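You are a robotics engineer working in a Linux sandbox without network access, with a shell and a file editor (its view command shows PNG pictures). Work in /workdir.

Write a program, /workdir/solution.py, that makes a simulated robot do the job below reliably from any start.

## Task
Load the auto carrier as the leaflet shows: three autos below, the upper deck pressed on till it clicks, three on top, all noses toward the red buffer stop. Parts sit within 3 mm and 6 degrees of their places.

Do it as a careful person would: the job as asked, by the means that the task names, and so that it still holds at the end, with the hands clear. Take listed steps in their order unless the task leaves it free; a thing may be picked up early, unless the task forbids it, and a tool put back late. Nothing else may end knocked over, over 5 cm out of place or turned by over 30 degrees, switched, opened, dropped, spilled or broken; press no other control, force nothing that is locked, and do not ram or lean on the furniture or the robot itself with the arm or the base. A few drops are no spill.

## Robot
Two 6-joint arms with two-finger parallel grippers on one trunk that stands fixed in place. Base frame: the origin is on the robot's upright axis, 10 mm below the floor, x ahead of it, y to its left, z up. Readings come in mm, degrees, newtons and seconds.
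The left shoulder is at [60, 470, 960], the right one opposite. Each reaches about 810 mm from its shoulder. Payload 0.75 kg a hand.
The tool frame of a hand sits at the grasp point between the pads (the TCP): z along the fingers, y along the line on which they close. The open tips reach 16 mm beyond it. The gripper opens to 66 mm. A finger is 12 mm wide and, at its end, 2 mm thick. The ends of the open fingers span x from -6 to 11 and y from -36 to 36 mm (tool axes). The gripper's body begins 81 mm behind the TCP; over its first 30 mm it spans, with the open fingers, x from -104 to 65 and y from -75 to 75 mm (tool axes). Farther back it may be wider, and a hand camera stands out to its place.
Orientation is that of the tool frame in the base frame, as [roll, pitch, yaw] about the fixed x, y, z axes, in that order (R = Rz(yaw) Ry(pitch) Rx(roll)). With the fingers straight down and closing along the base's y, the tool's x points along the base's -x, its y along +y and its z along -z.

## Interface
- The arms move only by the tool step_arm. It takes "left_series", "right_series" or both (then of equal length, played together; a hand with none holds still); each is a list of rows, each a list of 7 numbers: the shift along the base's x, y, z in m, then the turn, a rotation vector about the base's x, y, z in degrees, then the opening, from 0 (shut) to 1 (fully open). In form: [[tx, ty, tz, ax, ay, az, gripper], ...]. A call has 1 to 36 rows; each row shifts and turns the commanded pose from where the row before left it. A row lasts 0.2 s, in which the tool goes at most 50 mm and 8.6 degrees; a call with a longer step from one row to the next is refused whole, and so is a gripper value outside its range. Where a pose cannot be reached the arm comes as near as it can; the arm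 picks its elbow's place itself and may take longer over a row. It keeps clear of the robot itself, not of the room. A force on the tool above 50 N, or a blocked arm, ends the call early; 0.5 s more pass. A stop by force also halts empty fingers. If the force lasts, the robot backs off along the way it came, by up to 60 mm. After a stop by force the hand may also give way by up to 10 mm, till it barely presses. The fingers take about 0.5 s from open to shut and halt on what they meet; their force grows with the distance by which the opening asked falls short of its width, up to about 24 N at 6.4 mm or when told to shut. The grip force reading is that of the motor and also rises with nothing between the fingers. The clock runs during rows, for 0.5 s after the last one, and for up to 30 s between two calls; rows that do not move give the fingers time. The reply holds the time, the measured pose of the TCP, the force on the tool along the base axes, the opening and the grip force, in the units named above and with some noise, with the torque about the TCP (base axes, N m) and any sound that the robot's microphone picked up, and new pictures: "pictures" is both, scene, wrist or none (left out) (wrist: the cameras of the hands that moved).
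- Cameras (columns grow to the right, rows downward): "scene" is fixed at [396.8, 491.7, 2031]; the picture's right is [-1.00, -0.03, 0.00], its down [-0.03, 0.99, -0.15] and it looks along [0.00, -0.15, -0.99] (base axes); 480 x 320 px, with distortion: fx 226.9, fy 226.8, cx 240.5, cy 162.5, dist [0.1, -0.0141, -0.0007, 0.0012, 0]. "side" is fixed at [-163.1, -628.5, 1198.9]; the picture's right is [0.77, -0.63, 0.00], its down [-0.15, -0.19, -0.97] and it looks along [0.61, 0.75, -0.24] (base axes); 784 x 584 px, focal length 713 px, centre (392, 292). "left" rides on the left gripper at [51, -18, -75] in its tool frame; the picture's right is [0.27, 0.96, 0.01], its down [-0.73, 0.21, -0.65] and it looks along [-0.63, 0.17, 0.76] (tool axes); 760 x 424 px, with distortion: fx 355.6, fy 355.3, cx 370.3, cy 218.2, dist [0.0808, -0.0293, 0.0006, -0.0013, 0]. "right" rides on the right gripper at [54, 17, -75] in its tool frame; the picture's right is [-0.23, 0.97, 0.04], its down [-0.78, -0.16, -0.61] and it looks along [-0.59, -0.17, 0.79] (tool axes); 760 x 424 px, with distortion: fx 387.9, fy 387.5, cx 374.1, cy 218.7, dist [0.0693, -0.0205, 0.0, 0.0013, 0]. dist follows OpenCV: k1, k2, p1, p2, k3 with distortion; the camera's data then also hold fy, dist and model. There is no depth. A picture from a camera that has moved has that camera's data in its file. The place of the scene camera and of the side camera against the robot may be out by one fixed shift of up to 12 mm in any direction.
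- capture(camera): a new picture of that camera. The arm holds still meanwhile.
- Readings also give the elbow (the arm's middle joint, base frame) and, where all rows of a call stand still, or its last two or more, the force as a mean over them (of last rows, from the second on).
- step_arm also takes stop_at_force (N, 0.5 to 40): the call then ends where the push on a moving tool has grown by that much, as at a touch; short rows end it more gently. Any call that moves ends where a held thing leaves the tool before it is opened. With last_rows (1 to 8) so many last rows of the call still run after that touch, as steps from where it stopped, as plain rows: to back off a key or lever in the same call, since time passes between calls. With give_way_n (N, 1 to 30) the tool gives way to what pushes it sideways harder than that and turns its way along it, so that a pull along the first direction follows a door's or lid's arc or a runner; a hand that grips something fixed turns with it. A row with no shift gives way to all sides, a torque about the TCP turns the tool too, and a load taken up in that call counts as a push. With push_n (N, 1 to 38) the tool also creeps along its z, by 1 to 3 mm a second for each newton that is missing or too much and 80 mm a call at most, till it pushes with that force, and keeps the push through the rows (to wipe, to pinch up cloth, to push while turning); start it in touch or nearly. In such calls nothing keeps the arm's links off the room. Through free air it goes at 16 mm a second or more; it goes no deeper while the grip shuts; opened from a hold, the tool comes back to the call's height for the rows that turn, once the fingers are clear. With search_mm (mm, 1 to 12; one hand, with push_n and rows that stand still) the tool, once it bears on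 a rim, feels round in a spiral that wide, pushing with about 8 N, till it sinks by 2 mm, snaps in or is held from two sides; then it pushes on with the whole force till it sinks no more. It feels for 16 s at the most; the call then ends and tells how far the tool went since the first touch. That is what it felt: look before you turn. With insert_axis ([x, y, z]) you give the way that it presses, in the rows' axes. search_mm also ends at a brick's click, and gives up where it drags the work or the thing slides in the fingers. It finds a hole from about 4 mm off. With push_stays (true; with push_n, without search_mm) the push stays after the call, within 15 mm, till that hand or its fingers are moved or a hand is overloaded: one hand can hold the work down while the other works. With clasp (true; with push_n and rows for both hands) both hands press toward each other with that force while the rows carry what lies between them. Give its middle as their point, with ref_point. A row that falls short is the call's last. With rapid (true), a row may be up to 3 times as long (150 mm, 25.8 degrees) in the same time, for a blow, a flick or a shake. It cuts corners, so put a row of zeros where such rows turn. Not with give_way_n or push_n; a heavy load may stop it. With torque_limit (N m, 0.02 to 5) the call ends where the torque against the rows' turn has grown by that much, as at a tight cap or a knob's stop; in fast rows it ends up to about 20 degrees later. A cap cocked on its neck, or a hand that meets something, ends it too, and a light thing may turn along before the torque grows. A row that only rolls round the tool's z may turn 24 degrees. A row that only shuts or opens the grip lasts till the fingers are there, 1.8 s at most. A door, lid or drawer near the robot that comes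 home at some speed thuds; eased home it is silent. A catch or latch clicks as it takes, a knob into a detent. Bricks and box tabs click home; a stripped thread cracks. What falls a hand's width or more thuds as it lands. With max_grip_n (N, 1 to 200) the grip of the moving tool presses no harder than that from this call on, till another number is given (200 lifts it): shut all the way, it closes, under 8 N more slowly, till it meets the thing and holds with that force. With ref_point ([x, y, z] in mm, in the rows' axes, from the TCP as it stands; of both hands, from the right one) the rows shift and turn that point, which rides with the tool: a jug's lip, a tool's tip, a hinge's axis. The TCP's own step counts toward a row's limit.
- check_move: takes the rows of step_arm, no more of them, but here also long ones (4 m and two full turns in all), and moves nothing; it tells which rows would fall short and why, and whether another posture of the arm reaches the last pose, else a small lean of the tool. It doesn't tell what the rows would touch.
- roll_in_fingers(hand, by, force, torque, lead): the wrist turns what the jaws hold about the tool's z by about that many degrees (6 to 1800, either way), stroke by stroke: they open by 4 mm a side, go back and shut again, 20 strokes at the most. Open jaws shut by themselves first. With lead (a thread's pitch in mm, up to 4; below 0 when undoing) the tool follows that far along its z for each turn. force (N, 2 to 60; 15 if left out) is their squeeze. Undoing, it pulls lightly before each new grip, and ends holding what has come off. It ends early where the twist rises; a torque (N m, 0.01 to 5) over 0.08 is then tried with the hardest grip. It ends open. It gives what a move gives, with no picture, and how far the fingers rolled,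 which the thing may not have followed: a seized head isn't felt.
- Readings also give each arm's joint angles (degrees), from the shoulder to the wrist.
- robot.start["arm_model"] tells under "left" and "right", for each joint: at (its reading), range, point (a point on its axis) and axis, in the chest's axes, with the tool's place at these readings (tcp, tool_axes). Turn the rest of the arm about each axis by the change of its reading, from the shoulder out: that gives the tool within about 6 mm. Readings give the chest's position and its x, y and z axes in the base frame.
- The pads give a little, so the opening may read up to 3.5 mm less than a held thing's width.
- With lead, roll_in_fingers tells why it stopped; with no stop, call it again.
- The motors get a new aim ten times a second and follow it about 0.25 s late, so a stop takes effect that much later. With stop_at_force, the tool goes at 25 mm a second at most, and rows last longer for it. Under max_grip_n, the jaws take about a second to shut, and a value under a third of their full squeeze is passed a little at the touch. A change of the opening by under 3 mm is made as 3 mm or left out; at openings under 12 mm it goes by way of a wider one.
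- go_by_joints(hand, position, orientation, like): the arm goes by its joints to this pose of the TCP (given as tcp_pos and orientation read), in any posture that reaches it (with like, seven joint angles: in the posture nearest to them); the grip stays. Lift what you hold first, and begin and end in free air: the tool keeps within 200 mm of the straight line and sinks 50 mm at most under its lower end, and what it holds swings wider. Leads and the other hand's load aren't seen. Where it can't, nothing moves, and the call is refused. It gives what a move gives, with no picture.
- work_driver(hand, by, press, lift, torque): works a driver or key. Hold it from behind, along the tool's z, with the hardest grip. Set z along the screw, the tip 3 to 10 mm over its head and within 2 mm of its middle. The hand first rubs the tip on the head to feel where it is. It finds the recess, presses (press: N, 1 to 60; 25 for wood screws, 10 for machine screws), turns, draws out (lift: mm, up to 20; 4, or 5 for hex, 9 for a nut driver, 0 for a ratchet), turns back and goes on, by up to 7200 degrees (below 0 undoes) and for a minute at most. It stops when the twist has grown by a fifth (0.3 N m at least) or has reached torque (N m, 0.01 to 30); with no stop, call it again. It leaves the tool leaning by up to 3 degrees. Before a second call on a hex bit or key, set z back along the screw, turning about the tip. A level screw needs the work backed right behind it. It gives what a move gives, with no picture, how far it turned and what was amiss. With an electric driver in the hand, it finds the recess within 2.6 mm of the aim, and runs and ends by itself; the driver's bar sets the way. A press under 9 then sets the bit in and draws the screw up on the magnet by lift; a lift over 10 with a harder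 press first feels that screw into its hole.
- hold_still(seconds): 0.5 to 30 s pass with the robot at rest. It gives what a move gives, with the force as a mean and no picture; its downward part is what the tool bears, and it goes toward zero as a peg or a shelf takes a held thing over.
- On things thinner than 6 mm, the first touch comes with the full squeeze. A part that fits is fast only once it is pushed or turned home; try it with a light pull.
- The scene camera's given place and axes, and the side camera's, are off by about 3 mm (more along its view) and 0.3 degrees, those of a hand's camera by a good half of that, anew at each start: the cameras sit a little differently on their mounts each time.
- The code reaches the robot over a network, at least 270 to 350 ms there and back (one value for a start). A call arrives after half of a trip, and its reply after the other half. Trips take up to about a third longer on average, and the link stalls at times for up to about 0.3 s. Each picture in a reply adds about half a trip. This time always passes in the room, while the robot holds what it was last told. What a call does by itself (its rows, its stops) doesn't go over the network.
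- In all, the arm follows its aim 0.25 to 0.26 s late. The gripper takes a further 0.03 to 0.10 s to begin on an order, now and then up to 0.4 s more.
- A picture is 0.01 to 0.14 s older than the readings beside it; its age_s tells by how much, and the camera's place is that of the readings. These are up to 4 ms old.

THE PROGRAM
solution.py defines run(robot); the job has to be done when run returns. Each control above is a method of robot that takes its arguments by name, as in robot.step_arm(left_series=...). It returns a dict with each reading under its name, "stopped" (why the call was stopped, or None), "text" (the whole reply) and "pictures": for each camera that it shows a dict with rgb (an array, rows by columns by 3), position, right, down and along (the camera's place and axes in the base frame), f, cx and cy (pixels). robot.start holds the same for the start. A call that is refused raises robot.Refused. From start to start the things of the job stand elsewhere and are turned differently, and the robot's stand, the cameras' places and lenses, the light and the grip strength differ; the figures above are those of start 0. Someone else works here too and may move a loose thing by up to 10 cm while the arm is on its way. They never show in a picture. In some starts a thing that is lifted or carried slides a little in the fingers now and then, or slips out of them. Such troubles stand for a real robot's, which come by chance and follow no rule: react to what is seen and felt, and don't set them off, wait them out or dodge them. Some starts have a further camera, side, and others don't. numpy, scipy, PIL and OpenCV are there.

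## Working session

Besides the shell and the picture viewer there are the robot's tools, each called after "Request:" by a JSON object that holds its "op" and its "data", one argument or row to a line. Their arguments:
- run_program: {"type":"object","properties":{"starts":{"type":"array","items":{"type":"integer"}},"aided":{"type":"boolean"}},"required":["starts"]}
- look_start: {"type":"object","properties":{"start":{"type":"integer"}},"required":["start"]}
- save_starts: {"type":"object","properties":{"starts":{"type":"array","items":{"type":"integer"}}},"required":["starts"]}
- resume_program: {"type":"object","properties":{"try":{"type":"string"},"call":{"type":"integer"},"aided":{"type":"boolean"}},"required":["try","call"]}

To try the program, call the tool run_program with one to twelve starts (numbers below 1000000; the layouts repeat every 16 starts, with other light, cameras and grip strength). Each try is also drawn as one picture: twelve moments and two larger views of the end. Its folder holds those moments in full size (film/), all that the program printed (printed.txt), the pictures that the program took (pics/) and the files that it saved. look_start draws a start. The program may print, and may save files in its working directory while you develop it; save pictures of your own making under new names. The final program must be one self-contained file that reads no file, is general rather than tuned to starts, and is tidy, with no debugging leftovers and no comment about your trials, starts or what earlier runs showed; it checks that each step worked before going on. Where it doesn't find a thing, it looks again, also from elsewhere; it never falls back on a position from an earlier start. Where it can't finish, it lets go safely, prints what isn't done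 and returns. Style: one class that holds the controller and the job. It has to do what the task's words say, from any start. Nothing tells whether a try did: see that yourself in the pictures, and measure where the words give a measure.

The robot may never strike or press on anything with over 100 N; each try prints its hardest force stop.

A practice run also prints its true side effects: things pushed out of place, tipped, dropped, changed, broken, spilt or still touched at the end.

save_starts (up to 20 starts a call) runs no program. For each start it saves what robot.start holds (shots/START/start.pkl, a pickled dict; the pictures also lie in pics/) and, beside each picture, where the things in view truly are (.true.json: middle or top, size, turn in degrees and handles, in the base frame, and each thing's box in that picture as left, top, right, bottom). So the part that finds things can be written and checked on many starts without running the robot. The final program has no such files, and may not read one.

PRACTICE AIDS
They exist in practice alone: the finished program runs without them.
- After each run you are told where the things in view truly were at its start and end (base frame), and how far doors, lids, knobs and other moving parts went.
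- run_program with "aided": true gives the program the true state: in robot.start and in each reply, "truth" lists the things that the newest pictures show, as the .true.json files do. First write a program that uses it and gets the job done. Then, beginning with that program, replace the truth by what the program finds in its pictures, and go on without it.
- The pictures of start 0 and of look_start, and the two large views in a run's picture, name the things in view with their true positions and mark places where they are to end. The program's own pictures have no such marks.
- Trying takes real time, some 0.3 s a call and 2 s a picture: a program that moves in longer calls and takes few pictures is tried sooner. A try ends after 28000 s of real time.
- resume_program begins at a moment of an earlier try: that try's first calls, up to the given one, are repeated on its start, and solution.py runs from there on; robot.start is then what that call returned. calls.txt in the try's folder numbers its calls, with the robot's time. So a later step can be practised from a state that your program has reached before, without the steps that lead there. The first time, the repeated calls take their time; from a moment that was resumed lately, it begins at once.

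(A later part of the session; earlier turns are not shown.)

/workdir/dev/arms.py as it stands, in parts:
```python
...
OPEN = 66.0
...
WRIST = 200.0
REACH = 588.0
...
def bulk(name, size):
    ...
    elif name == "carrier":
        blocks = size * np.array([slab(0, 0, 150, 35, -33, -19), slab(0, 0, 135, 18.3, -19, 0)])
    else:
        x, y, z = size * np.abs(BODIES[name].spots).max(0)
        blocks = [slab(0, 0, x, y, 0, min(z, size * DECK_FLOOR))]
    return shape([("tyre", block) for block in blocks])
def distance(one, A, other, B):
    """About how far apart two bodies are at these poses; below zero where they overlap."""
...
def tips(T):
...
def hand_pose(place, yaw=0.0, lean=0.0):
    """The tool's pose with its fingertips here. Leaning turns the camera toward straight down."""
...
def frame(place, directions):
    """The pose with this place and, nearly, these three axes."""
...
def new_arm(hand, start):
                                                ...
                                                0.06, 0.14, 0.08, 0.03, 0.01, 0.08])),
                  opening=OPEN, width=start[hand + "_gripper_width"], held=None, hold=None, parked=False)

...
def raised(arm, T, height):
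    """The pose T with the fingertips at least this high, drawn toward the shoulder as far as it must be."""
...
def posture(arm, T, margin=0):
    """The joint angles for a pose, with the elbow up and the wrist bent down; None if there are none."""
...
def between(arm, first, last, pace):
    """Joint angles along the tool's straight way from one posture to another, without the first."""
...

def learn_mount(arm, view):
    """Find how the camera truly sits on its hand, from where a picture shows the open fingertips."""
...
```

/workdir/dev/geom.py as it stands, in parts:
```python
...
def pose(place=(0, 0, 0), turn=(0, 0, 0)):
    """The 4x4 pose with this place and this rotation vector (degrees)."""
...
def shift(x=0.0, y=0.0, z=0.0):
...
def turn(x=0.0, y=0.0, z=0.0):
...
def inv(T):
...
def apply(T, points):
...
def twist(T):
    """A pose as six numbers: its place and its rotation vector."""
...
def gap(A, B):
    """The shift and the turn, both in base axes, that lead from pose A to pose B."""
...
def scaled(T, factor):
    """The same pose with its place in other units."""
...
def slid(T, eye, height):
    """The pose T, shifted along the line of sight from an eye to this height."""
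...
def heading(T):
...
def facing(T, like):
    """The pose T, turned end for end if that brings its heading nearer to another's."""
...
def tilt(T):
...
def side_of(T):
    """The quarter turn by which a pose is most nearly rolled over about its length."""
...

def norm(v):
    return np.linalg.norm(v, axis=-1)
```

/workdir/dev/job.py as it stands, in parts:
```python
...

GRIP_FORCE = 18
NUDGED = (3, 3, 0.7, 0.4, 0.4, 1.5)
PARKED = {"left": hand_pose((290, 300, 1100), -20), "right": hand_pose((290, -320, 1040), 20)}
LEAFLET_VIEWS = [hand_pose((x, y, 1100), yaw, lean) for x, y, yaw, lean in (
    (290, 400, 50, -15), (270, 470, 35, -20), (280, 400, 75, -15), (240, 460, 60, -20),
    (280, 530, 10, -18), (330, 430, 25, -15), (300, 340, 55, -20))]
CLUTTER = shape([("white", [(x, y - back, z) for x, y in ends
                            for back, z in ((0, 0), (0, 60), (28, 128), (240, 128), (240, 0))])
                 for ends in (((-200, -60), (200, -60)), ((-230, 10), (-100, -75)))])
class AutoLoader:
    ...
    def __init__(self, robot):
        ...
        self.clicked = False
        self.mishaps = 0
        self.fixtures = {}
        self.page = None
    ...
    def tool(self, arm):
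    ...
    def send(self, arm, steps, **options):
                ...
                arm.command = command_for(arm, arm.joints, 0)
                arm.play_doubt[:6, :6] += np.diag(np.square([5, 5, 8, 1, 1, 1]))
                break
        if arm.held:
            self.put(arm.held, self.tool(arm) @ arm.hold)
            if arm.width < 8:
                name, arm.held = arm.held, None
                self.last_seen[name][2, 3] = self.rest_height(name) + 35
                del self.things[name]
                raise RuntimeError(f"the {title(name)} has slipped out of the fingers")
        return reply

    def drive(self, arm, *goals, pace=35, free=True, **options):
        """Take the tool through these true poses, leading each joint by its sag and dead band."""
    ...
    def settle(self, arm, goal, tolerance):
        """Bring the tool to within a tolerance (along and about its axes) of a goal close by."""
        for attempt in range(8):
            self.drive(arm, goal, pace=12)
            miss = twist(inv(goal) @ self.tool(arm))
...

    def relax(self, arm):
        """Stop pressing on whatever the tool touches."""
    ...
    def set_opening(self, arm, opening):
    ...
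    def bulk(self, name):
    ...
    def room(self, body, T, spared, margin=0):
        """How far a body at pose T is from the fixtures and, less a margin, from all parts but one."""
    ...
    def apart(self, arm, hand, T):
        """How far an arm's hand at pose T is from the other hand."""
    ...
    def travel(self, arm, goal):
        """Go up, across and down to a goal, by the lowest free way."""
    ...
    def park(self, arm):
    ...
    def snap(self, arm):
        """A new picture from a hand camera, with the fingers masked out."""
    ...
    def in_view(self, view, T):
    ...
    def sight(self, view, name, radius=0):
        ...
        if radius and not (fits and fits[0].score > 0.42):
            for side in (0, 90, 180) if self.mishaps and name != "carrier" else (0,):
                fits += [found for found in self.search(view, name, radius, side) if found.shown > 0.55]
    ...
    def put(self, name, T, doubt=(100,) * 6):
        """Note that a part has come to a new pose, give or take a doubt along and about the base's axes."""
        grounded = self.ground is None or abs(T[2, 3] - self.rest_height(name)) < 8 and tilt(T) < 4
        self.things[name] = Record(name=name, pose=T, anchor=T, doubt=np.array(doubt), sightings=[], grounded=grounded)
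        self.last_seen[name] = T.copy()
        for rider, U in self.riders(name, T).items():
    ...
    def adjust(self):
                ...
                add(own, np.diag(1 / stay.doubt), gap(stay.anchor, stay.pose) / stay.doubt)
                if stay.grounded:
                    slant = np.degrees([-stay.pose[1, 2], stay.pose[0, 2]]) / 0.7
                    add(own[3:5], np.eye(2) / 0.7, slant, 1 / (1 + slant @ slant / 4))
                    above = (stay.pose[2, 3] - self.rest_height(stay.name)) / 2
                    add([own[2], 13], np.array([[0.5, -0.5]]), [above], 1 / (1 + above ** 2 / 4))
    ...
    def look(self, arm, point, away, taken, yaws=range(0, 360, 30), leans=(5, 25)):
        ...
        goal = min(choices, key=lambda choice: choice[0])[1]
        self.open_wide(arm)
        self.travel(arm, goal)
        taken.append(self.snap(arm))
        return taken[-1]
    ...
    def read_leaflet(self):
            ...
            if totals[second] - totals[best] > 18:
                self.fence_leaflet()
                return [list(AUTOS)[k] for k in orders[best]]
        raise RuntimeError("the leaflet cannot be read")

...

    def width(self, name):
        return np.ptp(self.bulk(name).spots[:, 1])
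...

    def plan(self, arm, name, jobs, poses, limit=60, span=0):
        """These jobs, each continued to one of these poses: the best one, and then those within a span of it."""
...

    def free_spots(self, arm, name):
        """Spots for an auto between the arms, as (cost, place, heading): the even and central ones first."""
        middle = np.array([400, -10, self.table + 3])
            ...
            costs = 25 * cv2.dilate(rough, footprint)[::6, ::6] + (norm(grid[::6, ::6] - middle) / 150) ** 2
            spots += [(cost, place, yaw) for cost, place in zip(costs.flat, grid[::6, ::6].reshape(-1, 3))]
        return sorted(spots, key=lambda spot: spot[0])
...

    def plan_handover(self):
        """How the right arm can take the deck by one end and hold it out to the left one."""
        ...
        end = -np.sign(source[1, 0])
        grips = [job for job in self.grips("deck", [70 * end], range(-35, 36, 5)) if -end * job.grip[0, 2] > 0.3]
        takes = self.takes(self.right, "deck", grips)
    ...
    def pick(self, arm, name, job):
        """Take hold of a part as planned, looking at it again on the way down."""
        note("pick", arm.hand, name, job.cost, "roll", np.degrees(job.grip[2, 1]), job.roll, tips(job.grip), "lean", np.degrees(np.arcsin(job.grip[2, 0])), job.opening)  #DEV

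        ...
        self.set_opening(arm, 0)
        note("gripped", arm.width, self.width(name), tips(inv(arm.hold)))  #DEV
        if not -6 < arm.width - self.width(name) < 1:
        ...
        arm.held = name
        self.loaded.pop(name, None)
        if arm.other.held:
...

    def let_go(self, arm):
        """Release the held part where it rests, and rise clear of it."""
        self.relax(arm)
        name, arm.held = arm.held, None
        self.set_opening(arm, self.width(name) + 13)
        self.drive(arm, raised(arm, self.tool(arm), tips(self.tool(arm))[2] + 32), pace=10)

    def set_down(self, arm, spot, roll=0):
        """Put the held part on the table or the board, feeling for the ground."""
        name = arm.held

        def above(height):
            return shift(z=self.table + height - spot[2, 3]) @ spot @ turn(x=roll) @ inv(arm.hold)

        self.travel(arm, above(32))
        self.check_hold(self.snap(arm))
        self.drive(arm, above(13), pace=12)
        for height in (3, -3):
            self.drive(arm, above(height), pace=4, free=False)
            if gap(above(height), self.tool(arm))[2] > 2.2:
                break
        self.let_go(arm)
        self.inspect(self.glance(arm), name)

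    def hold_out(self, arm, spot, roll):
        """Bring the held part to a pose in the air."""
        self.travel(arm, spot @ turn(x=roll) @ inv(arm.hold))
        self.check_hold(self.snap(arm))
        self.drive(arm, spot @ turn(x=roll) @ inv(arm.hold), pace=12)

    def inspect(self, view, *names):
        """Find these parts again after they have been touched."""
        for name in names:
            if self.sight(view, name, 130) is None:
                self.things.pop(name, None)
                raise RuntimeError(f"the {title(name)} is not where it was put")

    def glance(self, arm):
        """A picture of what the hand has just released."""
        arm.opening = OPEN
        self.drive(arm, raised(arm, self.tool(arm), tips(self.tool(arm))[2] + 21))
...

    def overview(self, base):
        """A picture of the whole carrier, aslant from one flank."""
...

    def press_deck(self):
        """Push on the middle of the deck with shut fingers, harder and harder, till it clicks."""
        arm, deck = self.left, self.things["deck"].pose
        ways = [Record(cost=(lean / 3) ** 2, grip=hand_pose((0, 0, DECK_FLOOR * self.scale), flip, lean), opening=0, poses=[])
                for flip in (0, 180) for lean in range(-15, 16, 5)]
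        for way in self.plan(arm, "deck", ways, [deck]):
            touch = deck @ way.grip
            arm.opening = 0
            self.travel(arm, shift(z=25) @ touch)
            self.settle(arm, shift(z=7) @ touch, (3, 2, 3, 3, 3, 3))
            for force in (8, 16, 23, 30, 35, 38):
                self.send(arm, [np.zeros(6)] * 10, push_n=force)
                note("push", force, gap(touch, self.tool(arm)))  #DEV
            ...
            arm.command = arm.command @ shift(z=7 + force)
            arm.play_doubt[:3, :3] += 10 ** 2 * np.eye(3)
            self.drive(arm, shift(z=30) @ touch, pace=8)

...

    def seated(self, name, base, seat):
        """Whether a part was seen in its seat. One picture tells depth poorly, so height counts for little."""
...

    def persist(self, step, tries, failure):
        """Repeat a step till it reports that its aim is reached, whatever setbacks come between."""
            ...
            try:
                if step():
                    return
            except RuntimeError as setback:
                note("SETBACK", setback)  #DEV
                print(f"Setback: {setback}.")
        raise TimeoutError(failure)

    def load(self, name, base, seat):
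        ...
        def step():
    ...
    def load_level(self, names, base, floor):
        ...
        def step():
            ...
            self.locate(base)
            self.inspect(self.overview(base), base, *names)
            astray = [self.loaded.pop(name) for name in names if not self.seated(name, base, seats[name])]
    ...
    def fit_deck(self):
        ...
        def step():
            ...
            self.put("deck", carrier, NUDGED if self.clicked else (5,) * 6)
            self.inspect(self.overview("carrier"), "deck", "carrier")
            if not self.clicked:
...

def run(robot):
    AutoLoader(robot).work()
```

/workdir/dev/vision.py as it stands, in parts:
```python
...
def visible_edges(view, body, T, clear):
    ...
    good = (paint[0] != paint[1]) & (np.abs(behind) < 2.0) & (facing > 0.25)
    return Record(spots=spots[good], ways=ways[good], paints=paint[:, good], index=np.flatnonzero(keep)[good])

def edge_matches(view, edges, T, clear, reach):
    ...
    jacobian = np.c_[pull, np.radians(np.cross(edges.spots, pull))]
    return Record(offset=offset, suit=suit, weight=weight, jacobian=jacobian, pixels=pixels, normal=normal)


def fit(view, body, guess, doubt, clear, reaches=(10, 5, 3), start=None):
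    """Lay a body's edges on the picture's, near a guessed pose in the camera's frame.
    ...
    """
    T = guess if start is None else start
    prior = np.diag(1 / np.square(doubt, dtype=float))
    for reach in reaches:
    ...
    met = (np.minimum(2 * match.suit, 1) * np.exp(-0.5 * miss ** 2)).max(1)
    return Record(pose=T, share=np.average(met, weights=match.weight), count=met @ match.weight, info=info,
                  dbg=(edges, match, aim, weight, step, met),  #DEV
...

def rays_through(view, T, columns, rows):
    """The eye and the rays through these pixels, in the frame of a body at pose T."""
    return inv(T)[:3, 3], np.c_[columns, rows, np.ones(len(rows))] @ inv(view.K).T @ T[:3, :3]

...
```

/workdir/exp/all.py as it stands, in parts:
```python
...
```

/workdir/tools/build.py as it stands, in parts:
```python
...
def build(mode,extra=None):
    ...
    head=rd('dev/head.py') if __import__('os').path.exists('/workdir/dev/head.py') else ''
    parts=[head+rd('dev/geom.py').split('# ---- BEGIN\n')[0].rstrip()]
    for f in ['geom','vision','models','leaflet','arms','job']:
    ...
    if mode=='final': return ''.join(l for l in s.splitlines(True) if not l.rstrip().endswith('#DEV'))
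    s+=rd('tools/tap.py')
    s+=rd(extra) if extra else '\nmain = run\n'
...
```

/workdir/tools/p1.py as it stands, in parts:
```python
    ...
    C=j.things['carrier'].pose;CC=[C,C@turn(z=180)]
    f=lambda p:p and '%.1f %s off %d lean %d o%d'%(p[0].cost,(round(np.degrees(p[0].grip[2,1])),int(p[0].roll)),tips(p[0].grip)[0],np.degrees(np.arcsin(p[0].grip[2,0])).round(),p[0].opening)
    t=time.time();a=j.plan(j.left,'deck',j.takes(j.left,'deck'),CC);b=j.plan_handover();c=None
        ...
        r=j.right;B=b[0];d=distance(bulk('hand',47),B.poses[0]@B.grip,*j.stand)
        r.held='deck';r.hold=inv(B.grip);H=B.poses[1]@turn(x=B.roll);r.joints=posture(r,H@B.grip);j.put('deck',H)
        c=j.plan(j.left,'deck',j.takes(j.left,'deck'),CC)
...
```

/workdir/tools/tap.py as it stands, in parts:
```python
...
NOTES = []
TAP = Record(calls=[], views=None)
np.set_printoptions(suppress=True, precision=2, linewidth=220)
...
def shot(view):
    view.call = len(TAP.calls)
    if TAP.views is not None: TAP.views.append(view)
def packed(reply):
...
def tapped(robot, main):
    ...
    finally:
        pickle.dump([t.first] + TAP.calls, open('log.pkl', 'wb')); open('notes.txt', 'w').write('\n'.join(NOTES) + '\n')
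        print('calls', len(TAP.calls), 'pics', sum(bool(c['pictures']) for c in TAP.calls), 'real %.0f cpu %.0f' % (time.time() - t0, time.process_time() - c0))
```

```bash
cd /workdir; cat > /tmp/e1.py <<'EOF'
import sys; sys.path.insert(0,'tools')
from ed import Ed
with Ed('dev/vision.py') as e:
    e.rep(", index=np.flatnonzero(keep)[good])",")")
    e.rep("def fit(view, body, guess, doubt, clear, reaches=(10, 5, 3), start=None):","def fit(view, body, guess, doubt, clear, reaches):")
    e.rep("    T = guess if start is None else start\n    prior = np.diag(1 / np.square(doubt, dtype=float))","    T, prior = guess, np.diag(1 / np.square(doubt, dtype=float))")
    e.between("    return Record(pose=T, share=np.average(met","\n\ndef rays_through","    return Record(pose=T, share=np.average(met, weights=match.weight), count=met @ match.weight, info=info)\n")
    e.rep("jacobian=jacobian, pixels=pixels, normal=normal)","jacobian=jacobian)")
with Ed('dev/geom.py') as e:
    e.rep("def norm(v):","def amended(record, **changes):\n    return Record(**vars(record) | changes)\n\n\ndef norm(v):")
with Ed('dev/arms.py') as e:
    e.rep("slab(0, 0, 135, 18.3, -19, 0)])","slab(0, 0, 135, 18.3, -19, 3.8)])")
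    e.rep("blocks = [slab(0, 0, x, y, 0, min(z, size * DECK_FLOOR))]","blocks = [slab(0, 0, x, y, 0, z)]")
    e.rep("held=None, hold=None, parked=False)","held=None, hold=None, job=None,\n                  parked=False)")
    e.rep("def learn_mount(arm, view):",'''def doubt_play(arm):
    """Trust what has been learnt of an arm's play less, since something has pushed on the hand."""
    arm.play_doubt[:6, :6] += np.diag(np.square([8, 8, 10, 1, 1, 1]))


def learn_mount(arm, view):''')
with Ed('dev/job.py') as e:
    e.rep("GRIP_FORCE = 18\n",'''GRIP_FORCE = 18
HOVER = 3.5
# By kind of part and the side that it lies on: where the fingertips go (y, z), the width between
# them, and the roll at which the part is put down. A fallen part tips on from that roll by itself.
GRASPS = {("auto", 0): (0, 2.5, 21.8, 0), ("auto", 90): (0, 9.6, 13.0, 33), ("auto", 180): (0, 6.8, 21.8, 123),
          ("deck", 0): (0, 11, 34.2, 0), ("deck", 90): (9, 21.5, 9.4, 28)}
''')
    e.rep("        self.mishaps = 0\n","        self.upset = False\n")
    e.rep("                arm.play_doubt[:6, :6] += np.diag(np.square([5, 5, 8, 1, 1, 1]))\n","                doubt_play(arm)\n")
    e.rep("if arm.width < 8:","if arm.width < 4:")
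    e.between("        for attempt in range(8):\n            self.drive(arm, goal, pace=12)","    def relax",'''        shortfall = np.zeros(3)
        for attempt in range(8):
            self.drive(arm, goal, pace=12)
            miss = twist(inv(goal) @ self.tool(arm))
            if np.all(np.abs(miss) < np.multiply(tolerance, 1 + attempt / 6)):
                return
            shortfall += miss[:3]
            if norm(shortfall) > 12:
                self.relax(arm)
                doubt_play(arm)
                raise RuntimeError(f"something holds the {arm.hand} hand back")

''')
    e.rep('if self.mishaps and name != "carrier" else (0,):','if self.upset and name != "carrier" else (0,):')
    e.between("        grounded = self.ground is None or","        self.last_seen[name] = T.copy()",'''        grounded = self.ground is None or name == "carrier"
        level = grounded or abs(T[2, 3] - self.rest_height(name)) < 9 and tilt(T) < 4
        self.things[name] = Record(name=name, pose=T, anchor=T, doubt=np.array(doubt), sightings=[],
                                   grounded=grounded, level=level)
''')
    e.rep("                if stay.grounded:\n                    slant","                if stay.level:\n                    slant")
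    e.rep("                    above = (stay.pose[2, 3]","                if stay.grounded:\n                    above = (stay.pose[2, 3]")
    e.rep("            self.fence_leaflet()\n            note(\"survey\"","            self.fence_leaflet()\n            self.upset |= count > 4\n            note(\"survey\"")
    e.between("    def width(self, name):","    def plan(self",'''    def side(self, name):
        """The side on which a part lies, or lay when it was taken up."""
        return next((arm.job.side for arm in self.arms if arm.held == name), side_of(self.things[name].pose))

    def grips(self, name, side=0, offsets=None, leans=range(-25, 36, 5)):
        """Ways to hold a part, as jobs that lead nowhere yet. A grip is the tool's pose in the part's frame."""
        kind, pitch, lifts = ("auto", 8, (0, 3)) if name in AUTOS else (name, 18, (0,))
        if (kind, abs(side)) not in GRASPS:
            return []
        y, z, width, edge = GRASPS[kind, abs(side)]
        middle = scaled(pose((0, y * np.sign(side), z), (-side, 0, 0)), self.scale)
        if side:
            offsets, leans, lifts = [0], range(-20, 21, 5), (0,)
        jobs = []
        for flip, lean, offset, margin, lift in product(
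                (180, 0), leans, offsets or pitch * np.arange(-2, 3), (13, 7), lifts):
            cost = ((lean - 10) / 20) ** 2 + (offset / pitch) ** 2 * (not offsets)
            jobs.append(Record(cost=cost + 0.3 * (flip == 0) + 2 * (margin < 10) + 2 * lift, side=side, lift=lift,
                               grip=middle @ hand_pose((offset, 0, 0), flip, lean), edge=edge * np.sign(side),
                               width=width * self.scale, opening=round(width * self.scale) + margin, poses=[]))
        return jobs

    def rolled(self, name, job, T, roll):
        """The part's pose and the grip on it, if the hand is rolled about the part's length at pose T.

        Where the part is taken, the hand alone is rolled, and its fingers keep clear of the ground.
        Later the part rolls with it.
        """
        if job.poses:
            return shift(z=abs(np.radians(roll)) * job.width / 2) @ T @ turn(x=roll), job.grip
        up = turn(x=job.side)[2, :3]
        pivot = shift(*tips(job.grip) + (4 if name in AUTOS else 8) * up)
        grip = pivot @ turn(x=roll) @ inv(pivot) @ job.grip
        for up in (up, T[2, :3]):
            ground = self.scale * (BODIES[name].spots @ up).min()
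            lowest = (apply(grip, bulk("hand", job.opening).spots) @ up).min()
            grip = shift(*up * max(ground + 2 + job.lift - lowest, 0)) @ grip
        return T, grip

    def stance(self, arm, name, job, T, limit):
        """A job continued to the part's pose T with the best roll about its length, or None."""
        rolls = np.array([0] if job.side and job.poses else [0, 2, -2, 4, -4, 8, -8, 12, -12, 16, -16, 20, -20])
        wrist = apply(job.grip, (0, 0, -WRIST))
        wrists = apply(T, Rotation.from_euler("x", rolls[:, None], degrees=True).apply(wrist))
        reach = norm(wrists + (0, 0, 30) - arm.points[1])
        costs = job.cost + (rolls / (3 if job.poses or job.side else 5)) ** 2 + (np.maximum(reach - 520, 0) / 45) ** 2
        hand, best = bulk("hand", job.opening), None
        for cost, roll in sorted(zip(costs[reach < REACH - 4], rolls[reach < REACH - 4])):
            if cost >= limit:
                break
            U, grip = self.rolled(name, job, T, roll)
            if posture(arm, U @ grip, 3) is None or arm.other.held and self.apart(arm, hand, U @ grip) < 20:
                continue
            cost += max(3 - self.room(hand, U @ grip, name), 0) ** 2
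            if cost < limit:
                limit, best = cost, amended(job, cost=cost, grip=grip, poses=job.poses + [U])
                best.roll = getattr(job, "roll", ()) + (int(roll),)  #DEV
        return best

''')
    e.between("        if arm.held:\n            return [Record(cost=0, grip=inv(arm.hold)","    def free_spots",'''        if arm.held:
            return [amended(arm.job, cost=0, grip=inv(arm.hold), poses=[source])]
        return self.plan(arm, name, grips or self.grips(name, self.side(name)), [source], span=8)

''')
    e.rep('"""Spots for an auto between the arms, as (cost, place, heading): the even and central ones first."""','"""Poses for a part on the ground between the arms, each with its cost: the even and central ones first."""')
    e.between("            spots += [(cost, place, yaw) for","    def plan_handover",'''            spots += [(cost, *place[:2], yaw) for cost, place in zip(costs.flat, grid[::6, ::6].reshape(-1, 3))]
        spots, chosen = np.array(sorted(spots)), []
        while len(spots) and spots[0, 0] < 30 and len(chosen) < 160:
            cost, x, y, yaw = spots[0]
            spot = pose((x, y, middle[2]), (0, 0, yaw))
            free = self.room(self.bulk(name), spot, name) > 16
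            chosen += [(cost, spot), (cost, spot @ turn(z=180))] * bool(free)
            spots = spots[norm(spots[:, 1:] - spots[0, 1:]) > 28 * free]
        return chosen

    def plan_relay(self, arm, name, target):
        """How an arm can put a part on a spot where it rights itself, or from which the left arm can load it."""
        spots = self.free_spots(arm, name)
        takes, gives = self.takes(arm, name), self.plan(self.left, name, self.grips(name), [target], span=5)
        best, limit = [], 80
        for count, (cost, spot) in enumerate(spots):
            if not (takes and gives) or cost > limit or best and count > 30:
                break
            if takes[0].side:
                spot = spot @ scaled(lying(BODIES[name], takes[0].edge), self.scale)
            elif onward := self.plan(self.left, name, gives, [spot], gives[0].cost + 4):
                cost += 2 * onward[0].cost
            else:
                continue
            for job in self.plan(arm, name, takes, [spot], limit - cost):
                best, limit = [job], job.cost + cost
                note("  relay", count, spot[:2, 3], heading(spot), cost, job.cost)  #DEV
        return best

''')
    e.rep('self.grips("deck", [70 * end], range(-35, 36, 5))','self.grips("deck", 0, [70 * end], range(-35, 36, 5))')
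    e.rep('"roll", np.degrees(job.grip[2, 1]), job.roll, tips','"side", job.side, "roll", job.roll, tips')
    e.between("        note(\"gripped\"","        self.loaded.pop(name, None)",'''        note("gripped", arm.width, job.width, tips(inv(arm.hold)))  #DEV
        if not -6 < arm.width - job.width < 1 + 3 * bool(job.side):
            self.set_opening(arm, min(max(arm.width + 8, job.opening), OPEN))
            raise RuntimeError(f"the fingers missed the {title(name)}")
        arm.held, arm.job = name, job
''')
    e.between("    def let_go(self, arm):","    def inspect(self",'''    def let_go(self, arm):
        """Release the held part where it is, and draw the fingers clear of it."""
        self.relax(arm)
        arm.held = None
        self.set_opening(arm, arm.job.width + 9)
        T = self.tool(arm)
        way = (0, 0, 1) - T[2, 1] * T[:3, 1]
        self.drive(arm, raised(arm, shift(*32 * way / max(way[2], 0.3)) @ T, 0), pace=10)

    def lower(self, arm):
        """Lower the held part till it is felt to rest, and release it."""
        top = self.tool(arm)
        height = apply(top @ arm.hold, self.scale * BODIES[arm.held].spots)[:, 2].min() - self.table
        for depth in np.arange(height + 3, 6, -6)[::-1]:
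            self.drive(arm, shift(z=-depth) @ top, pace=4, free=False)
            if gap(top, self.tool(arm))[2] > 2.2 - depth:
                break
        self.let_go(arm)

    def set_down(self, arm, spot):
        """Put the held part on the table or the board."""
        name = arm.held
        self.travel(arm, shift(z=29) @ spot @ inv(arm.hold))
        self.check_hold(self.snap(arm))
        self.drive(arm, shift(z=10) @ spot @ inv(arm.hold), pace=12)
        self.lower(arm)
        if arm.job.side:
            del self.things[name]
        else:
            self.inspect(self.glance(arm), name)

    def hold_out(self, arm, spot):
        """Bring the held part to a pose in the air."""
        self.travel(arm, spot @ inv(arm.hold))
        self.check_hold(self.snap(arm))
        self.drive(arm, spot @ inv(arm.hold), pace=12)

    def follow(self, view, name):
        """A part's pose by a picture that may show too little of it for a fit. Its paints must then be in place."""
        T = self.sight(view, name)
        if T is None:
            T = self.things[name].pose
            if agreement(view, BODIES[name], self.in_view(view, T), self.unhidden(view, name, T)) < 0.25:
                del self.things[name]
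                raise RuntimeError(f"the {name} is not where it was")
        return T

''')
    e.between("    def overview(self, base):","    def press_deck",'''    def overview(self, base, taken):
        """A picture of the whole carrier, aslant from a flank."""
        T = self.things[base].pose
        yaws = heading(T) + np.array([-105, -90, -75, 75, 90, 105])
        return self.look(self.left, T[:3, 3], 230, taken, yaws, (-5, 5, 15))

    def place(self, arm, base, hover):
        """Release the held part at a pose just above its seat, which is given in the frame of its base."""
        name = arm.held

        def above(B, height):
            return shift(z=height) @ B @ hover @ inv(arm.hold)

        def look_again(known=None):
            view = self.snap(arm)
            self.check_hold(view)
            return known if name == "deck" and known is not None else self.follow(view, base)

        def miss(B):
            ends = np.array([(side * (17 if name in AUTOS else 108) * self.scale, 0, 0) for side in (1, -1)])
            off = apply(inv(B @ hover) @ self.tool(arm) @ arm.hold, ends) - ends
            note("  miss", off.ravel())  #DEV
            return np.abs(off[:, :2]).max(0)

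        B = self.things[base].pose
        self.travel(arm, above(B, 27) if name in AUTOS else raised(arm, above(B, 37) @ shift(y=-62), 0))
        B = look_again()
        self.drive(arm, above(B, 25), above(B, 10), pace=12)
        for attempt in range(6):
            self.settle(arm, above(B, 4), (1, 0.6, 1.5, 1, 1, 0.6))
            B = look_again(B)
            if np.any(miss(B) > np.multiply((1.5, 0.9), 1 + attempt / 5)) and attempt < 5:
                continue
            self.drive(arm, above(B, -0.5), pace=4, free=False)
            if np.all(miss(B) < (2.2, 1.6)) or self.clicked and name == "deck":
                break
        self.let_go(arm)
        self.put(base, self.things[base].pose, NUDGED)
        view = self.glance(arm) if name in AUTOS else self.overview(base, [])
        self.inspect(view, name)
        self.follow(view, base)

''')
    e.between("        ways = [Record(cost=(lean / 3)","            for force in",'''        ways = [Record(cost=(lean / 3) ** 2, grip=hand_pose((0, 0, DECK_FLOOR * self.scale), flip, lean),
                       side=0, lift=0, opening=0, poses=[]) for flip in (0, 180) for lean in range(-15, 16, 5)]
        for way in self.plan(arm, "deck", ways, [deck])[:1]:
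            self.travel(arm, raised(arm, shift(z=45) @ deck @ way.grip, 0))
            touch = self.follow(self.snap(arm), "deck") @ way.grip
            arm.opening = 0
            self.drive(arm, shift(z=20) @ touch, pace=8)
            self.settle(arm, shift(z=7) @ touch, (3, 2, 3, 3, 3, 3))
''')
    e.rep("            arm.play_doubt[:3, :3] += 10 ** 2 * np.eye(3)\n","            doubt_play(arm)\n")
    e.between("    def seated(self","    def persist(self",'''    def stray(self, name, base, seat):
        """How many tolerances a part was seen off its seat. A picture tells depth poorly, so height counts little."""
        thing, target = self.things[name], self.things[base].pose @ seat
        if not thing.sightings or name in (self.left.held, self.right.held):
            return np.inf
        if name in AUTOS:
            body, tolerance = shift(z=6), (2.3, 1.8, 7, 6.5, 5.5, 4)
        else:
            body, tolerance, target = shift(z=DECK_FLOOR), (2.6, 2.6, 7, 5, 2, 1.2), facing(target, thing.pose)
        T, target = thing.pose @ body, target @ body
        off = twist(inv(target) @ slid(T, thing.sightings[-1].eye, target[2, 3]))
        off[2] = T[2, 3] - target[2, 3]
        if norm(off[:3]) < 30: note("seated?", name, off)  #DEV
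        return np.abs(off / tolerance).max()

    def seated(self, name, base, seat):
        """Whether a part is in its seat. If it seems just off, more pictures from other sides decide."""
        views = []
        while 1 < self.stray(name, base, seat) < 4 and len(views) < 2:
            self.inspect(self.overview(base, views), base, name)
        return self.stray(name, base, seat) <= 1

    def advance(self, name, base, seat):
        """Take a part one stage nearer to its seat. The left arm loads; the right one brings things to it."""
        left, right = self.arms
        source, B = self.things[name].pose, self.things[base].pose
        target = B @ seat @ shift(z=HOVER)
        direct, detour = [], []
        relayed = name in AUTOS or self.side(name)
        if not self.side(name) and right.held not in AUTOS:
            targets = [target] if name in AUTOS else [target, target @ turn(z=180)]
            direct = self.plan(left, name, self.takes(left, name), targets)
        helper = left if left.held or source[1, 3] > 60 and not right.held else right
        if not direct or direct[0].cost > 6 and helper is right and not right.held:
            if relayed:
                detour = self.plan_relay(helper, name, target)
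            elif not left.held:
                helper, detour = right, self.plan_handover()
        if not direct + detour:
            raise RuntimeError(f"there is no way to take the {title(name)}")
        arm, job = (helper, detour[0]) if detour else (left, direct[0])
        if not arm.held:
            self.pick(arm, name, job)
        if not detour:
            self.place(arm, base, inv(B) @ job.poses[1])
        elif relayed:
            self.set_down(arm, job.poses[1])
        else:
            self.hold_out(arm, job.poses[1])

''')
    e.rep("            try:\n                if step():","            keep(self)  #DEV\n            try:\n                if step():")
    e.rep("                print(f\"Setback: {setback}.\")\n","                print(f\"Setback: {setback}.\")\n                self.upset = True\n")
    e.rep("self.inspect(self.overview(base), base, *names)","self.inspect(self.overview(base, []), base, *names)")
    e.rep('self.inspect(self.overview("carrier"), "deck", "carrier")','self.inspect(self.overview("carrier", []), "deck", "carrier")')
    e.between("        self.open_wide(arm)\n        self.park(arm)\n","\n\ndef run(robot)",'''        try:
            if arm.held:
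                self.lower(arm)
            self.open_wide(arm)
            self.park(arm)
        except (RuntimeError, self.robot.Refused) as failure:
            print(f"The {arm.hand} hand is not parked, as {failure}.")
''')
with Ed('tools/tap.py') as e:
    e.rep("TAP = Record(calls=[], views=None)","TAP = Record(calls=[], views=None, shots={}, states={})\ndef keep(j): TAP.states[len(TAP.calls)] = pickle.dumps({k: v for k, v in vars(j).items() if k not in ('robot', 'rough', 'fits')})")
    e.rep("    if TAP.views is not None","    TAP.shots[view.call] = (view.pose, view.fits)\n    if TAP.views is not None")
    e.rep("open('notes.txt', 'w')","pickle.dump((TAP.shots, TAP.states), open('dbg.pkl', 'wb')); open('notes.txt', 'w')")
EOF
python3 /tmp/e1.py && cat tools/off.py tools/stand.py; export OMP_NUM_THREADS=1 OPENBLAS_NUM_THREADS=1; sed -i 's/(round(np.degrees(p\[0\].grip\[2,1\])),int(p\[0\].roll))/p[0].roll/; s/H=B.poses\[1\]@turn(x=B.roll)/H=B.poses[1];r.job=B/' tools/p1.py; cd tools; python3 p1.py
```

```text
# offline helpers: a job object fed from logs
import sys; sys.path.insert(0,'/workdir/tools')
from util import *
import job as J
from job import *
J.note=lambda *a:None;J.shot=lambda v:None
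class Feed:
    def __init__(s,start): s.start=start
    def capture(s,camera): return s.r
def mkjob(start): return AutoLoader(Feed(start))
def feed(j,r,hand):
    j.robot.r=r
    if 'left_tcp_pos' in r: j.take_readings(r)
    return j.snap(getattr(j,hand))
def truth(L,first=True):
    out={}
    for r in (L[::-1] if first else L):
        for t in r.get('truth') or []:
            out[short(t['name']) or t['name']]=t
    return out
from off import *
f='tools/stands.pkl'
if not os.path.exists(f):
    R={}
    for s in range(16):
        th=things(s);th.update(things(s+16) if 'model auto transporter' not in th else {})
        t=th.get('model auto transporter')
        if not t and s<12:
            t=truth(pickle.load(open(f'runs/008_start{s}/log.pkl','rb'))).get('model auto transporter')
        if t: R[s]=(*t['centre'][:2],t['yaw'])
    pickle.dump(R,open(f,'wb'))
STANDS=pickle.load(open(f,'rb'))
STAND=shape([('red',slab(0,0,110,19,70,129)),('red',slab(0,0,124,45,0,55))])
def layout(s):
    st=pickle.load(open(f'shots/{s}/start.pkl','rb'));j=mkjob(st)
    d={short(n):t for n,t in things(s).items() if short(n)}
    j.scale=d['carrier']['size'][0]/300
    j.table=true_pose(d['carrier'],j.scale)[2,3]-33*j.scale
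    for n,t in d.items(): j.put(n,true_pose(t,j.scale))
    j.stand=s%16 in STANDS and (STAND,pose((*STANDS[s%16][:2],j.table),(0,0,STANDS[s%16][2])))
    return jTraceback (most recent call last):
  File "/workdir/tools/p1.py", line 1, in <module>
    from stand import *
  File "/workdir/tools/stand.py", line 9, in <module>
    t=truth(pickle.load(open(f'runs/008_start{s}/log.pkl','rb'))).get('model auto transporter')
                        ~~~~^^^^^^^^^^^^^^^^^^^^^^^^^^^^^^^^^^^
FileNotFoundError: [Errno 2] No such file or directory: 'runs/008_start0/log.pkl'
```

```bash
cd /workdir; export OMP_NUM_THREADS=1 OPENBLAS_NUM_THREADS=1; sed -i 's/J.shot=lambda v:None/J.shot=lambda v:None;J.keep=lambda j:None/' tools/off.py; python3 tools/p1.py; cat tools/fake.py | head -60
```

```text
0 013900 [] | 5.0 (8, 0) off 70 lean -20 o50 (29, 45) | 1.6 (0, 0) off 0 lean 35 o50 5.2s
1 100110 2.6 (-2, 0) off 0 lean 25 o45 | 5.3 (-8, 0) off -70 lean -20 o45 (18, 45) | 1.9 (0, 0) off 18 lean 25 o45 5.1s
2 030000 [] | 5.4 (-8, 0) off -70 lean -20 o48 (57, 45) | 1.9 (0, 0) off 18 lean 25 o48 5.4s
3 200311 [] | 17.9 (-20, 0) off -70 lean 19 o47 (41, 45) | 1.9 (0, 0) off 18 lean 25 o47 3.0s
4 000100 5.6 (-4, 0) off 18 lean 35 o45 | 5.1 (-8, 0) off -70 lean -20 o45 (42, 45) | 1.9 (0, 0) off 18 lean 25 o45 6.1s
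5 004031 [] | 9.1 (-8, 0) off -70 lean -20 o41 (57, 45) | 2.3 (0, 2) off 18 lean 25 o47 3.8s
6 020001 13.5 (-12, 0) off 36 lean 34 o45 | 6.4 (-8, 0) off -70 lean -20 o45 (26, 45) | 1.9 (0, 0) off 18 lean 25 o45 3.1s
7 000000 [] | 5.1 (-8, 0) off -70 lean -20 o47 (13, 45) | 1.9 (0, 0) off 18 lean 25 o47 4.6s
8 001000 [] | 4.6 (4, 0) off 70 lean -20 o50 (13, 60) | 1.2 (2, 0) off 0 lean 30 o50 6.1s
9 010500 [] | 6.6 (-8, 0) off -70 lean -20 o46 (27, 45) | 1.9 (0, 0) off 18 lean 25 o46 3.6s
10 010001 [] | 5.1 (-8, 0) off -70 lean -20 o47 (14, 60) | 1.9 (0, 0) off 18 lean 25 o47 7.4s
11 000000 6.5 (-8, 0) off 0 lean 35 o50 | 4.9 (-4, 0) off -70 lean -20 o50 (38, 60) | 1.5 (-2, 0) off 0 lean 30 o50 4.6s
12 000000 27.5 (-20, 4) off 36 lean 33 o46 | 5.1 (-8, 0) off -70 lean -20 o46 (40, 60) | 2.0 (0, 0) off 18 lean 25 o46 5.4s
13 000000 [] | 4.8 (8, 0) off 70 lean -20 o48 (31, 45) | 1.6 (0, 0) off -18 lean 25 o48 6.9s
14 000020 18.3 (16, 0) off -36 lean 29 o46 | 4.8 (8, 0) off 70 lean -20 o46 (56, 45) | 1.6 (0, 0) off -18 lean 25 o46 8.4s
15 000001 [] | 4.8 (8, 0) off 70 lean -20 o47 (39, 60) | 1.6 (0, 0) off 0 lean 35 o47 4.6s
# dry run of solution.py against an ideal arm that shows the start pictures
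import sys,pickle,os; sys.path[:0]=['/workdir']
import solution as S, numpy as np
from scipy.spatial.transform import Rotation
class Fake:
    Refused=ValueError
    def __init__(s,st):
        s.start=pickle.load(open(f'/workdir/shots/{st}/start.pkl','rb'));s.a={h:S.new_arm(h,s.start) for h in('left','right')};s.r=dict(s.start,pictures={},stopped=None)
    def step_arm(s,**kw):
        for h,a in s.a.items():
            for r in kw.get(h+'_series',[]):
                assert np.linalg.norm(r[:3])<=.05 and np.linalg.norm(r[3:6])<=8.6
                a.command=S.moved(a.command,np.r_[np.array(r[:3])*1000,r[3:6]]);a.joints=S.backward(a,a.command,a.joints)
                s.r.update({h+'_tcp_pos':a.command[:3,3].tolist(),h+'_orientation':Rotation.from_matrix(a.command[:3,:3]).as_euler('xyz',True).tolist(),h+'_joint angles':np.insert(a.joints,2,0).tolist(),h+'_gripper_width':r[6]*66})
        return dict(s.r)
    def capture(s,camera):
        a=s.a[camera];T=a.command@a.mount
        return dict(pictures={camera:dict(s.start['pictures'][camera],position=T[:3,3],right=T[:3,0],down=T[:3,1],along=T[:3,2])})
os.chdir('/tmp');S.run(Fake(int(sys.argv[1])));print(open('notes.txt').read()[-3000:])
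```

```bash
cd /workdir; export OMP_NUM_THREADS=1 OPENBLAS_NUM_THREADS=1; cat > tools/p2.py <<'EOF'
from stand import *
f=lambda p:p and '%.1f %s tips %s lean %d o%d'%(p[0].cost,p[0].roll,tips(p[0].grip).round(1),np.degrees(np.arcsin(p[0].grip[0,2])).round(),p[0].opening)
def flat(j):
    def look(arm,point,away,taken):
        v=Record(pose=pose(point+np.array([0,0,330]),(180,0,0)),K=np.array([[380,0,380],[0,380,380],[0,0,1.]]),smooth=np.full((760,760,3),100,np.float32),clear=np.ones((760,760),np.uint8));return v
    j.look=look;j.sight=lambda *a:None
    j.ground = ConvexHull(np.vstack([apply(thing.pose, j.bulk(name).spots)[:, :2] for name, thing in j.things.items()])).equations
for s in (0,3,5,9):
    j=layout(s);flat(j)
    j.fixtures["clutter"] = CLUTTER, facing(j.things["deck"].pose, turn(z=90))
    for n in AUTOS:
        p=j.takes(j.right,n)
        if not p or p[0].cost>2.5:
            h=bulk('hand',p[0].opening);T=p[0].poses[0]@p[0].grip
            print(s,n,f(p),j.things[n].pose[:2,3],{k:round(d,1) for k,t in j.things.items() if k!=n and (d:=distance(h,T,j.bulk(k),t.pose))<4})
    for n,arm,side,xy in (('red',j.right,90,None),('red',j.right,180,None),('red',j.left,-90,(380,120)),('deck',j.right,90,None)):
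        T0=j.things[n].pose;T=T0.copy()
        if xy: T[:2,3]=xy
        j.put(n,T@scaled(lying(BODIES[n],side),j.scale));t=time.time()
        p=j.plan_relay(arm,n,j.things['carrier'].pose@shift(z=3.5))
        if p:
            U=p[0].poses[1]@p[0].grip
            print('   ',n,arm.hand,side,f(p),p[0].poses[1][:2,3].round(),posture(arm,U).round(),'low',(apply(U,bulk('hand',round(p[0].width)).spots)[:,2].min()-j.table-3).round(1),(apply(U,np.vstack(GRIPPER))[:,2].min()-j.table-3).round(1),'%.1fs'%(time.time()-t))
        else: print('   ',n,arm.hand,side,'none',f(j.takes(arm,n)))
        j.put(n,T0)
EOF
python3 tools/p2.py
```

```text
0 teal 3.1 (2,) tips [-8.   0.1  4.3] lean -15 o36 [473. -16.] {'deck': np.float64(2.5)}Traceback (most recent call last):
  File "/workdir/tools/p2.py", line 14, in <module>
    h=bulk('hand',p[0].opening);T=p[0].poses[0]@p[0].grip
                  ~^^^
IndexError: list index out of range
```

```bash
cd /workdir; export OMP_NUM_THREADS=1 OPENBLAS_NUM_THREADS=1; python3 - <<'EOF'
import sys; sys.path.insert(0,'tools')
from stand import *
j=layout(0)
for n,t in j.things.items(): print(n,t.pose[:3,3],round(heading(t.pose)))
print(j.table)
j.fixtures["clutter"] = CLUTTER, facing(j.things["deck"].pose, turn(z=90))
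T=j.things['orange'].pose
R=[]
for g in j.grips('orange'):
  for roll in (0,-8,8,-16,16):
    U,gr=j.rolled('orange',g,T,roll)
    if posture(j.right,U@gr,3) is not None: 
        h=bulk('hand',g.opening)
        R.append((round(j.room(h,U@gr,'orange'),1),roll,round(g.cost,1),{k:round(float(d),1) for k,t in j.things.items() if k!='orange' and (d:=distance(h,U@gr,j.bulk(k),t.pose))<4}))
print(len(R),sorted(R,key=lambda r:-r[0])[:3])
print(j.takes(j.left,'orange')[:1])
EOF
sed -i 's/if not p or p\[0\].cost>2.5/if p and p[0].cost>2.5/' tools/p2.py; python3 tools/p2.py
```

```text
carrier [455.   221.   846.42] -134
red [410.  -77.  815.2] -50
teal [473.  -16.  815.2] -115
yellow [ 403.  -151.   815.2] 82
blue [ 441.  -182.   815.2] 70
white [391.   33.  813.2] -70
orange [478.   52.  813.2] -50
deck [ 544.   -156.    816.05] -71
810.9966666666667
0 []
[namespace(cost=np.float64(0.7225), side=0, lift=0, grip=array([[ 0.91, -0.  ,  0.42, -9.52],
       [ 0.01, -1.  , -0.03,  0.33],
       [ 0.42,  0.03, -0.91, 18.45],
       [ 0.  ,  0.  ,  0.  ,  1.  ]]), edge=np.int64(0), width=23.398666666666667, opening=36, poses=[array([[  0.64,   0.77,   0.  , 478.  ],
       [ -0.77,   0.64,   0.  ,  52.  ],
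       [  0.  ,   0.  ,   1.  , 813.2 ],
       [  0.  ,   0.  ,   0.  ,   1.  ]])], roll=(-2,))]
0 teal 3.1 (2,) tips [-8.   0.1  4.3] lean -15 o36 [473. -16.] {'deck': np.float64(2.5)}
    red right 90 0.3 (0, 0) tips [ 0.   0.  10.3] lean 5 o27 [401. -52.] [  70.   49.   74.  -60.   76. -146.] low 7.1 15.7 3.4s
    red right 180 0.3 (0, 0) tips [0.  0.  7.3] lean 5 o36 [398. -51.] [  70.   50.   73.  -60.   76. -146.] low 2.0 14.4 3.4s
    red left -90 none []
    deck right 90 2.4 (0, 0) tips [ 0.   9.7 23.1] lean -15 o23 [ 517. -150.] [ 54.  42.  90. -80.  59.  26.] low 20.6 20.5 2.5s
3 red 2.9 (2,) tips [0.  0.1 5.5] lean -30 o35 [480.   1.] {'orange': np.float64(3.0)}
3 orange 3.1 (-2,) tips [ 0.  -0.1  5.5] lean 30 o35 [529. -30.] {}
    red right 90 9.0 (8, 0) tips [0. 0. 9.] lean -20 o26 [474.  63.] [ 58.  51.  72. -69.  20. -24.] low 5.9 21.5 2.2s
    red right 180 9.1 (8, 0) tips [ 0.  -0.6  6.7] lean -20 o35 [473.  61.] [ 58.  50.  73. -70.  20. -22.] low 1.3 20.3 2.2s
    red left -90 0.1 (0, 0) tips [0.  0.  9.6] lean 15 o26 [473.  28.] [  63.   55.   68.  -68.   63. -147.] low 6.0 10.4 2.3s
    deck right 90 none []
5 teal 5.0 (8,) tips [0.  0.6 7. ] lean 25 o35 [512. -25.] {}
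5 yellow 3.1 (-4,) tips [ 0.  -0.3  5.3] lean -20 o35 [442.  -6.] {}
    red right 90 0.0 (0, 0) tips [0.  0.  9.5] lean 10 o26 [400.  66.] [  71.   51.   72.  -74.   49. -156.] low 6.1 12.6 1.7s
    red right 180 0.0 (0, 0) tips [ 0.  -0.   6.7] lean 10 o35 [398.  66.] [  72.   51.   72.  -74.   49. -155.] low 1.2 11.4 1.7s
    red left -90 0.0 (0, 0) tips [0.  0.  9.5] lean 10 o26 [401.  64.] [  69.   46.   84.  -65.   68. -140.] low 6.1 12.6 1.7s
    deck right 90 none 46.0 (-20,) tips [ 0.   9.4 24. ] lean 20 o22
9 orange 5.8 (8,) tips [0.  0.6 7.3] lean -30 o34 [484.  -1.] {}
    red right 90 0.2 (0, 0) tips [0.  0.  9.3] lean 15 o26 [412.  90.] [  70.   55.   67.  -76.   44. -155.] low 5.7 10.1 2.3s
    red right 180 0.2 (0, 0) tips [ 0.  -0.   6.6] lean 15 o34 [410.  90.] [  70.   55.   67.  -77.   44. -155.] low 1.2 8.9 2.3s
    red left -90 0.1 (0, 0) tips [0.  0.  9.3] lean 15 o26 [449.  64.] [  64.   48.   83.  -72.   60. -138.] low 5.7 10.1 2.3s
    deck right 90 none 30.0 (-16,) tips [ 0.   9.1 23.1] lean 20 o22
```

```bash
cd /workdir; export OMP_NUM_THREADS=1 OPENBLAS_NUM_THREADS=1; cat > /tmp/e2.py <<'EOF'
import sys; sys.path.insert(0,'tools')
from ed import Ed
with Ed('dev/job.py') as e:
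    e.rep('(0, 9.6, 13.0, 33)','(0, 9.6, 13.0, 37)')
    e.rep('(0, 6.8, 21.8, 123)','(0, 6.8, 21.8, 124)')
    e.between("        source, B = self.things[name].pose, self.things[base].pose","        if not direct or direct[0].cost > 6",'''        B = self.things[base].pose
        target = B @ seat @ shift(z=HOVER)
        takes = {arm.hand: self.takes(arm, name) for arm in self.arms}
        helper = min(self.arms, key=lambda arm: (not arm.held, takes[arm.hand][0].cost if takes[arm.hand] else np.inf))
        relayed = name in AUTOS or self.side(name)
        direct, detour = [], []
        if not self.side(name) and right.held not in AUTOS:
            direct = self.plan(left, name, takes["left"], [target] if name in AUTOS else [target, target @ turn(z=180)])
''')
    e.between("        if not direct or direct[0].cost > 6","        if not direct + detour",'''        if not direct or direct[0].cost > 6 and not (left.held or right.held):
            if not relayed:
                helper, detour = right, [] if left.held else self.plan_handover()
            elif not direct or helper is right:
                detour = self.plan_relay(helper, name, target)
''')
EOF
python3 /tmp/e2.py; cat tools/replay.py; python3 tools/build.py dev exp/all.py; python3 -m pyflakes solution.py 2>&1 | head
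```

```text
# replay(dir): run the try's own solution.py against its log; returns module, job, views
import sys; sys.path.insert(0,'/workdir/tools')
from off import *
import importlib.util,io,contextlib
class End(BaseException): pass
class Replay:
    Refused=ValueError
    def __init__(s,L,upto): s.L=L;s.start=L[0];s.i=0;s.upto=min(upto,len(L)-1)
    def __getattr__(s,name):
        def call(**kw):
            s.i+=1
            if s.i>s.upto: raise End
            if s.L[s.i]['call'][0]!=name: print('diverged at',s.i);raise End
            return s.L[s.i]
        return call
def replay(d,upto=9999,src=None):
    spec=importlib.util.spec_from_file_location('S',src or d+'/solution.py');S=importlib.util.module_from_spec(spec);spec.loader.exec_module(S)
    L=load(d);R=Replay(L,upto);views=[]
    def shot(v): v.call=R.i;views.append(v)
    S.shot=shot;S.TAP.calls.append(L[0])
    try: S.main(R)
    except (End,Exception): pass
    return S,S.TAP.job,views,L
python3.13: No module named pyflakes
```

```bash
cd /workdir; export OMP_NUM_THREADS=1 OPENBLAS_NUM_THREADS=1; python3 - <<'EOF' 2>&1 | tail -12
import sys; sys.path.insert(0,'tools')
from replay import *
spec=importlib.util.spec_from_file_location('S','solution.py');S=importlib.util.module_from_spec(spec);spec.loader.exec_module(S)
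L=load('runs/016_start34');R=Replay(L,200)
try: S.main(R)
except End: pass
print('\n'.join(S.NOTES[-10:]))
EOF
```

```text
diverged at 35
0   relay 1 [440. -18.] 180.00 8.85 1.00
0 pick right red 1.00 side 0 roll (0, 0) [0.   0.   4.06] lean 20.00 35
0 drive right 12 [ 515.18 -277.16  867.98] err [ 0.53 -0.14  8.89  0.06 -0.62  0.22]
0   see red 4 0.59 0.70 252 [ 1.02  0.53  3.13 -1.5  -2.8  -1.  ] 
0 drive right 3 [ 514.89 -276.15  847.  ] err [ 1.85 -0.33  3.72 -0.05  0.18  0.07]
0   see red 2 0.59 0.67 265 [ 1.11 -0.18  0.96 -0.9  -1.67 -0.35] 
0 drive right 2 [ 515.01 -275.95  831.49] err [ 2.95  0.87  6.01  0.33 -0.03  0.12]
0 drive right 2 [ 515.01 -275.95  825.49] err [2.7  0.51 4.35 0.18 0.1  0.18]
0 drive right 1 [ 515.01 -275.95  825.49] err [ 3.47  0.11  3.47  0.18 -0.2   0.1 ]
0 drive right 1 [ 515.01 -275.95  825.49] err [-81.37 258.31  24.95   0.38   1.7    1.74]
```

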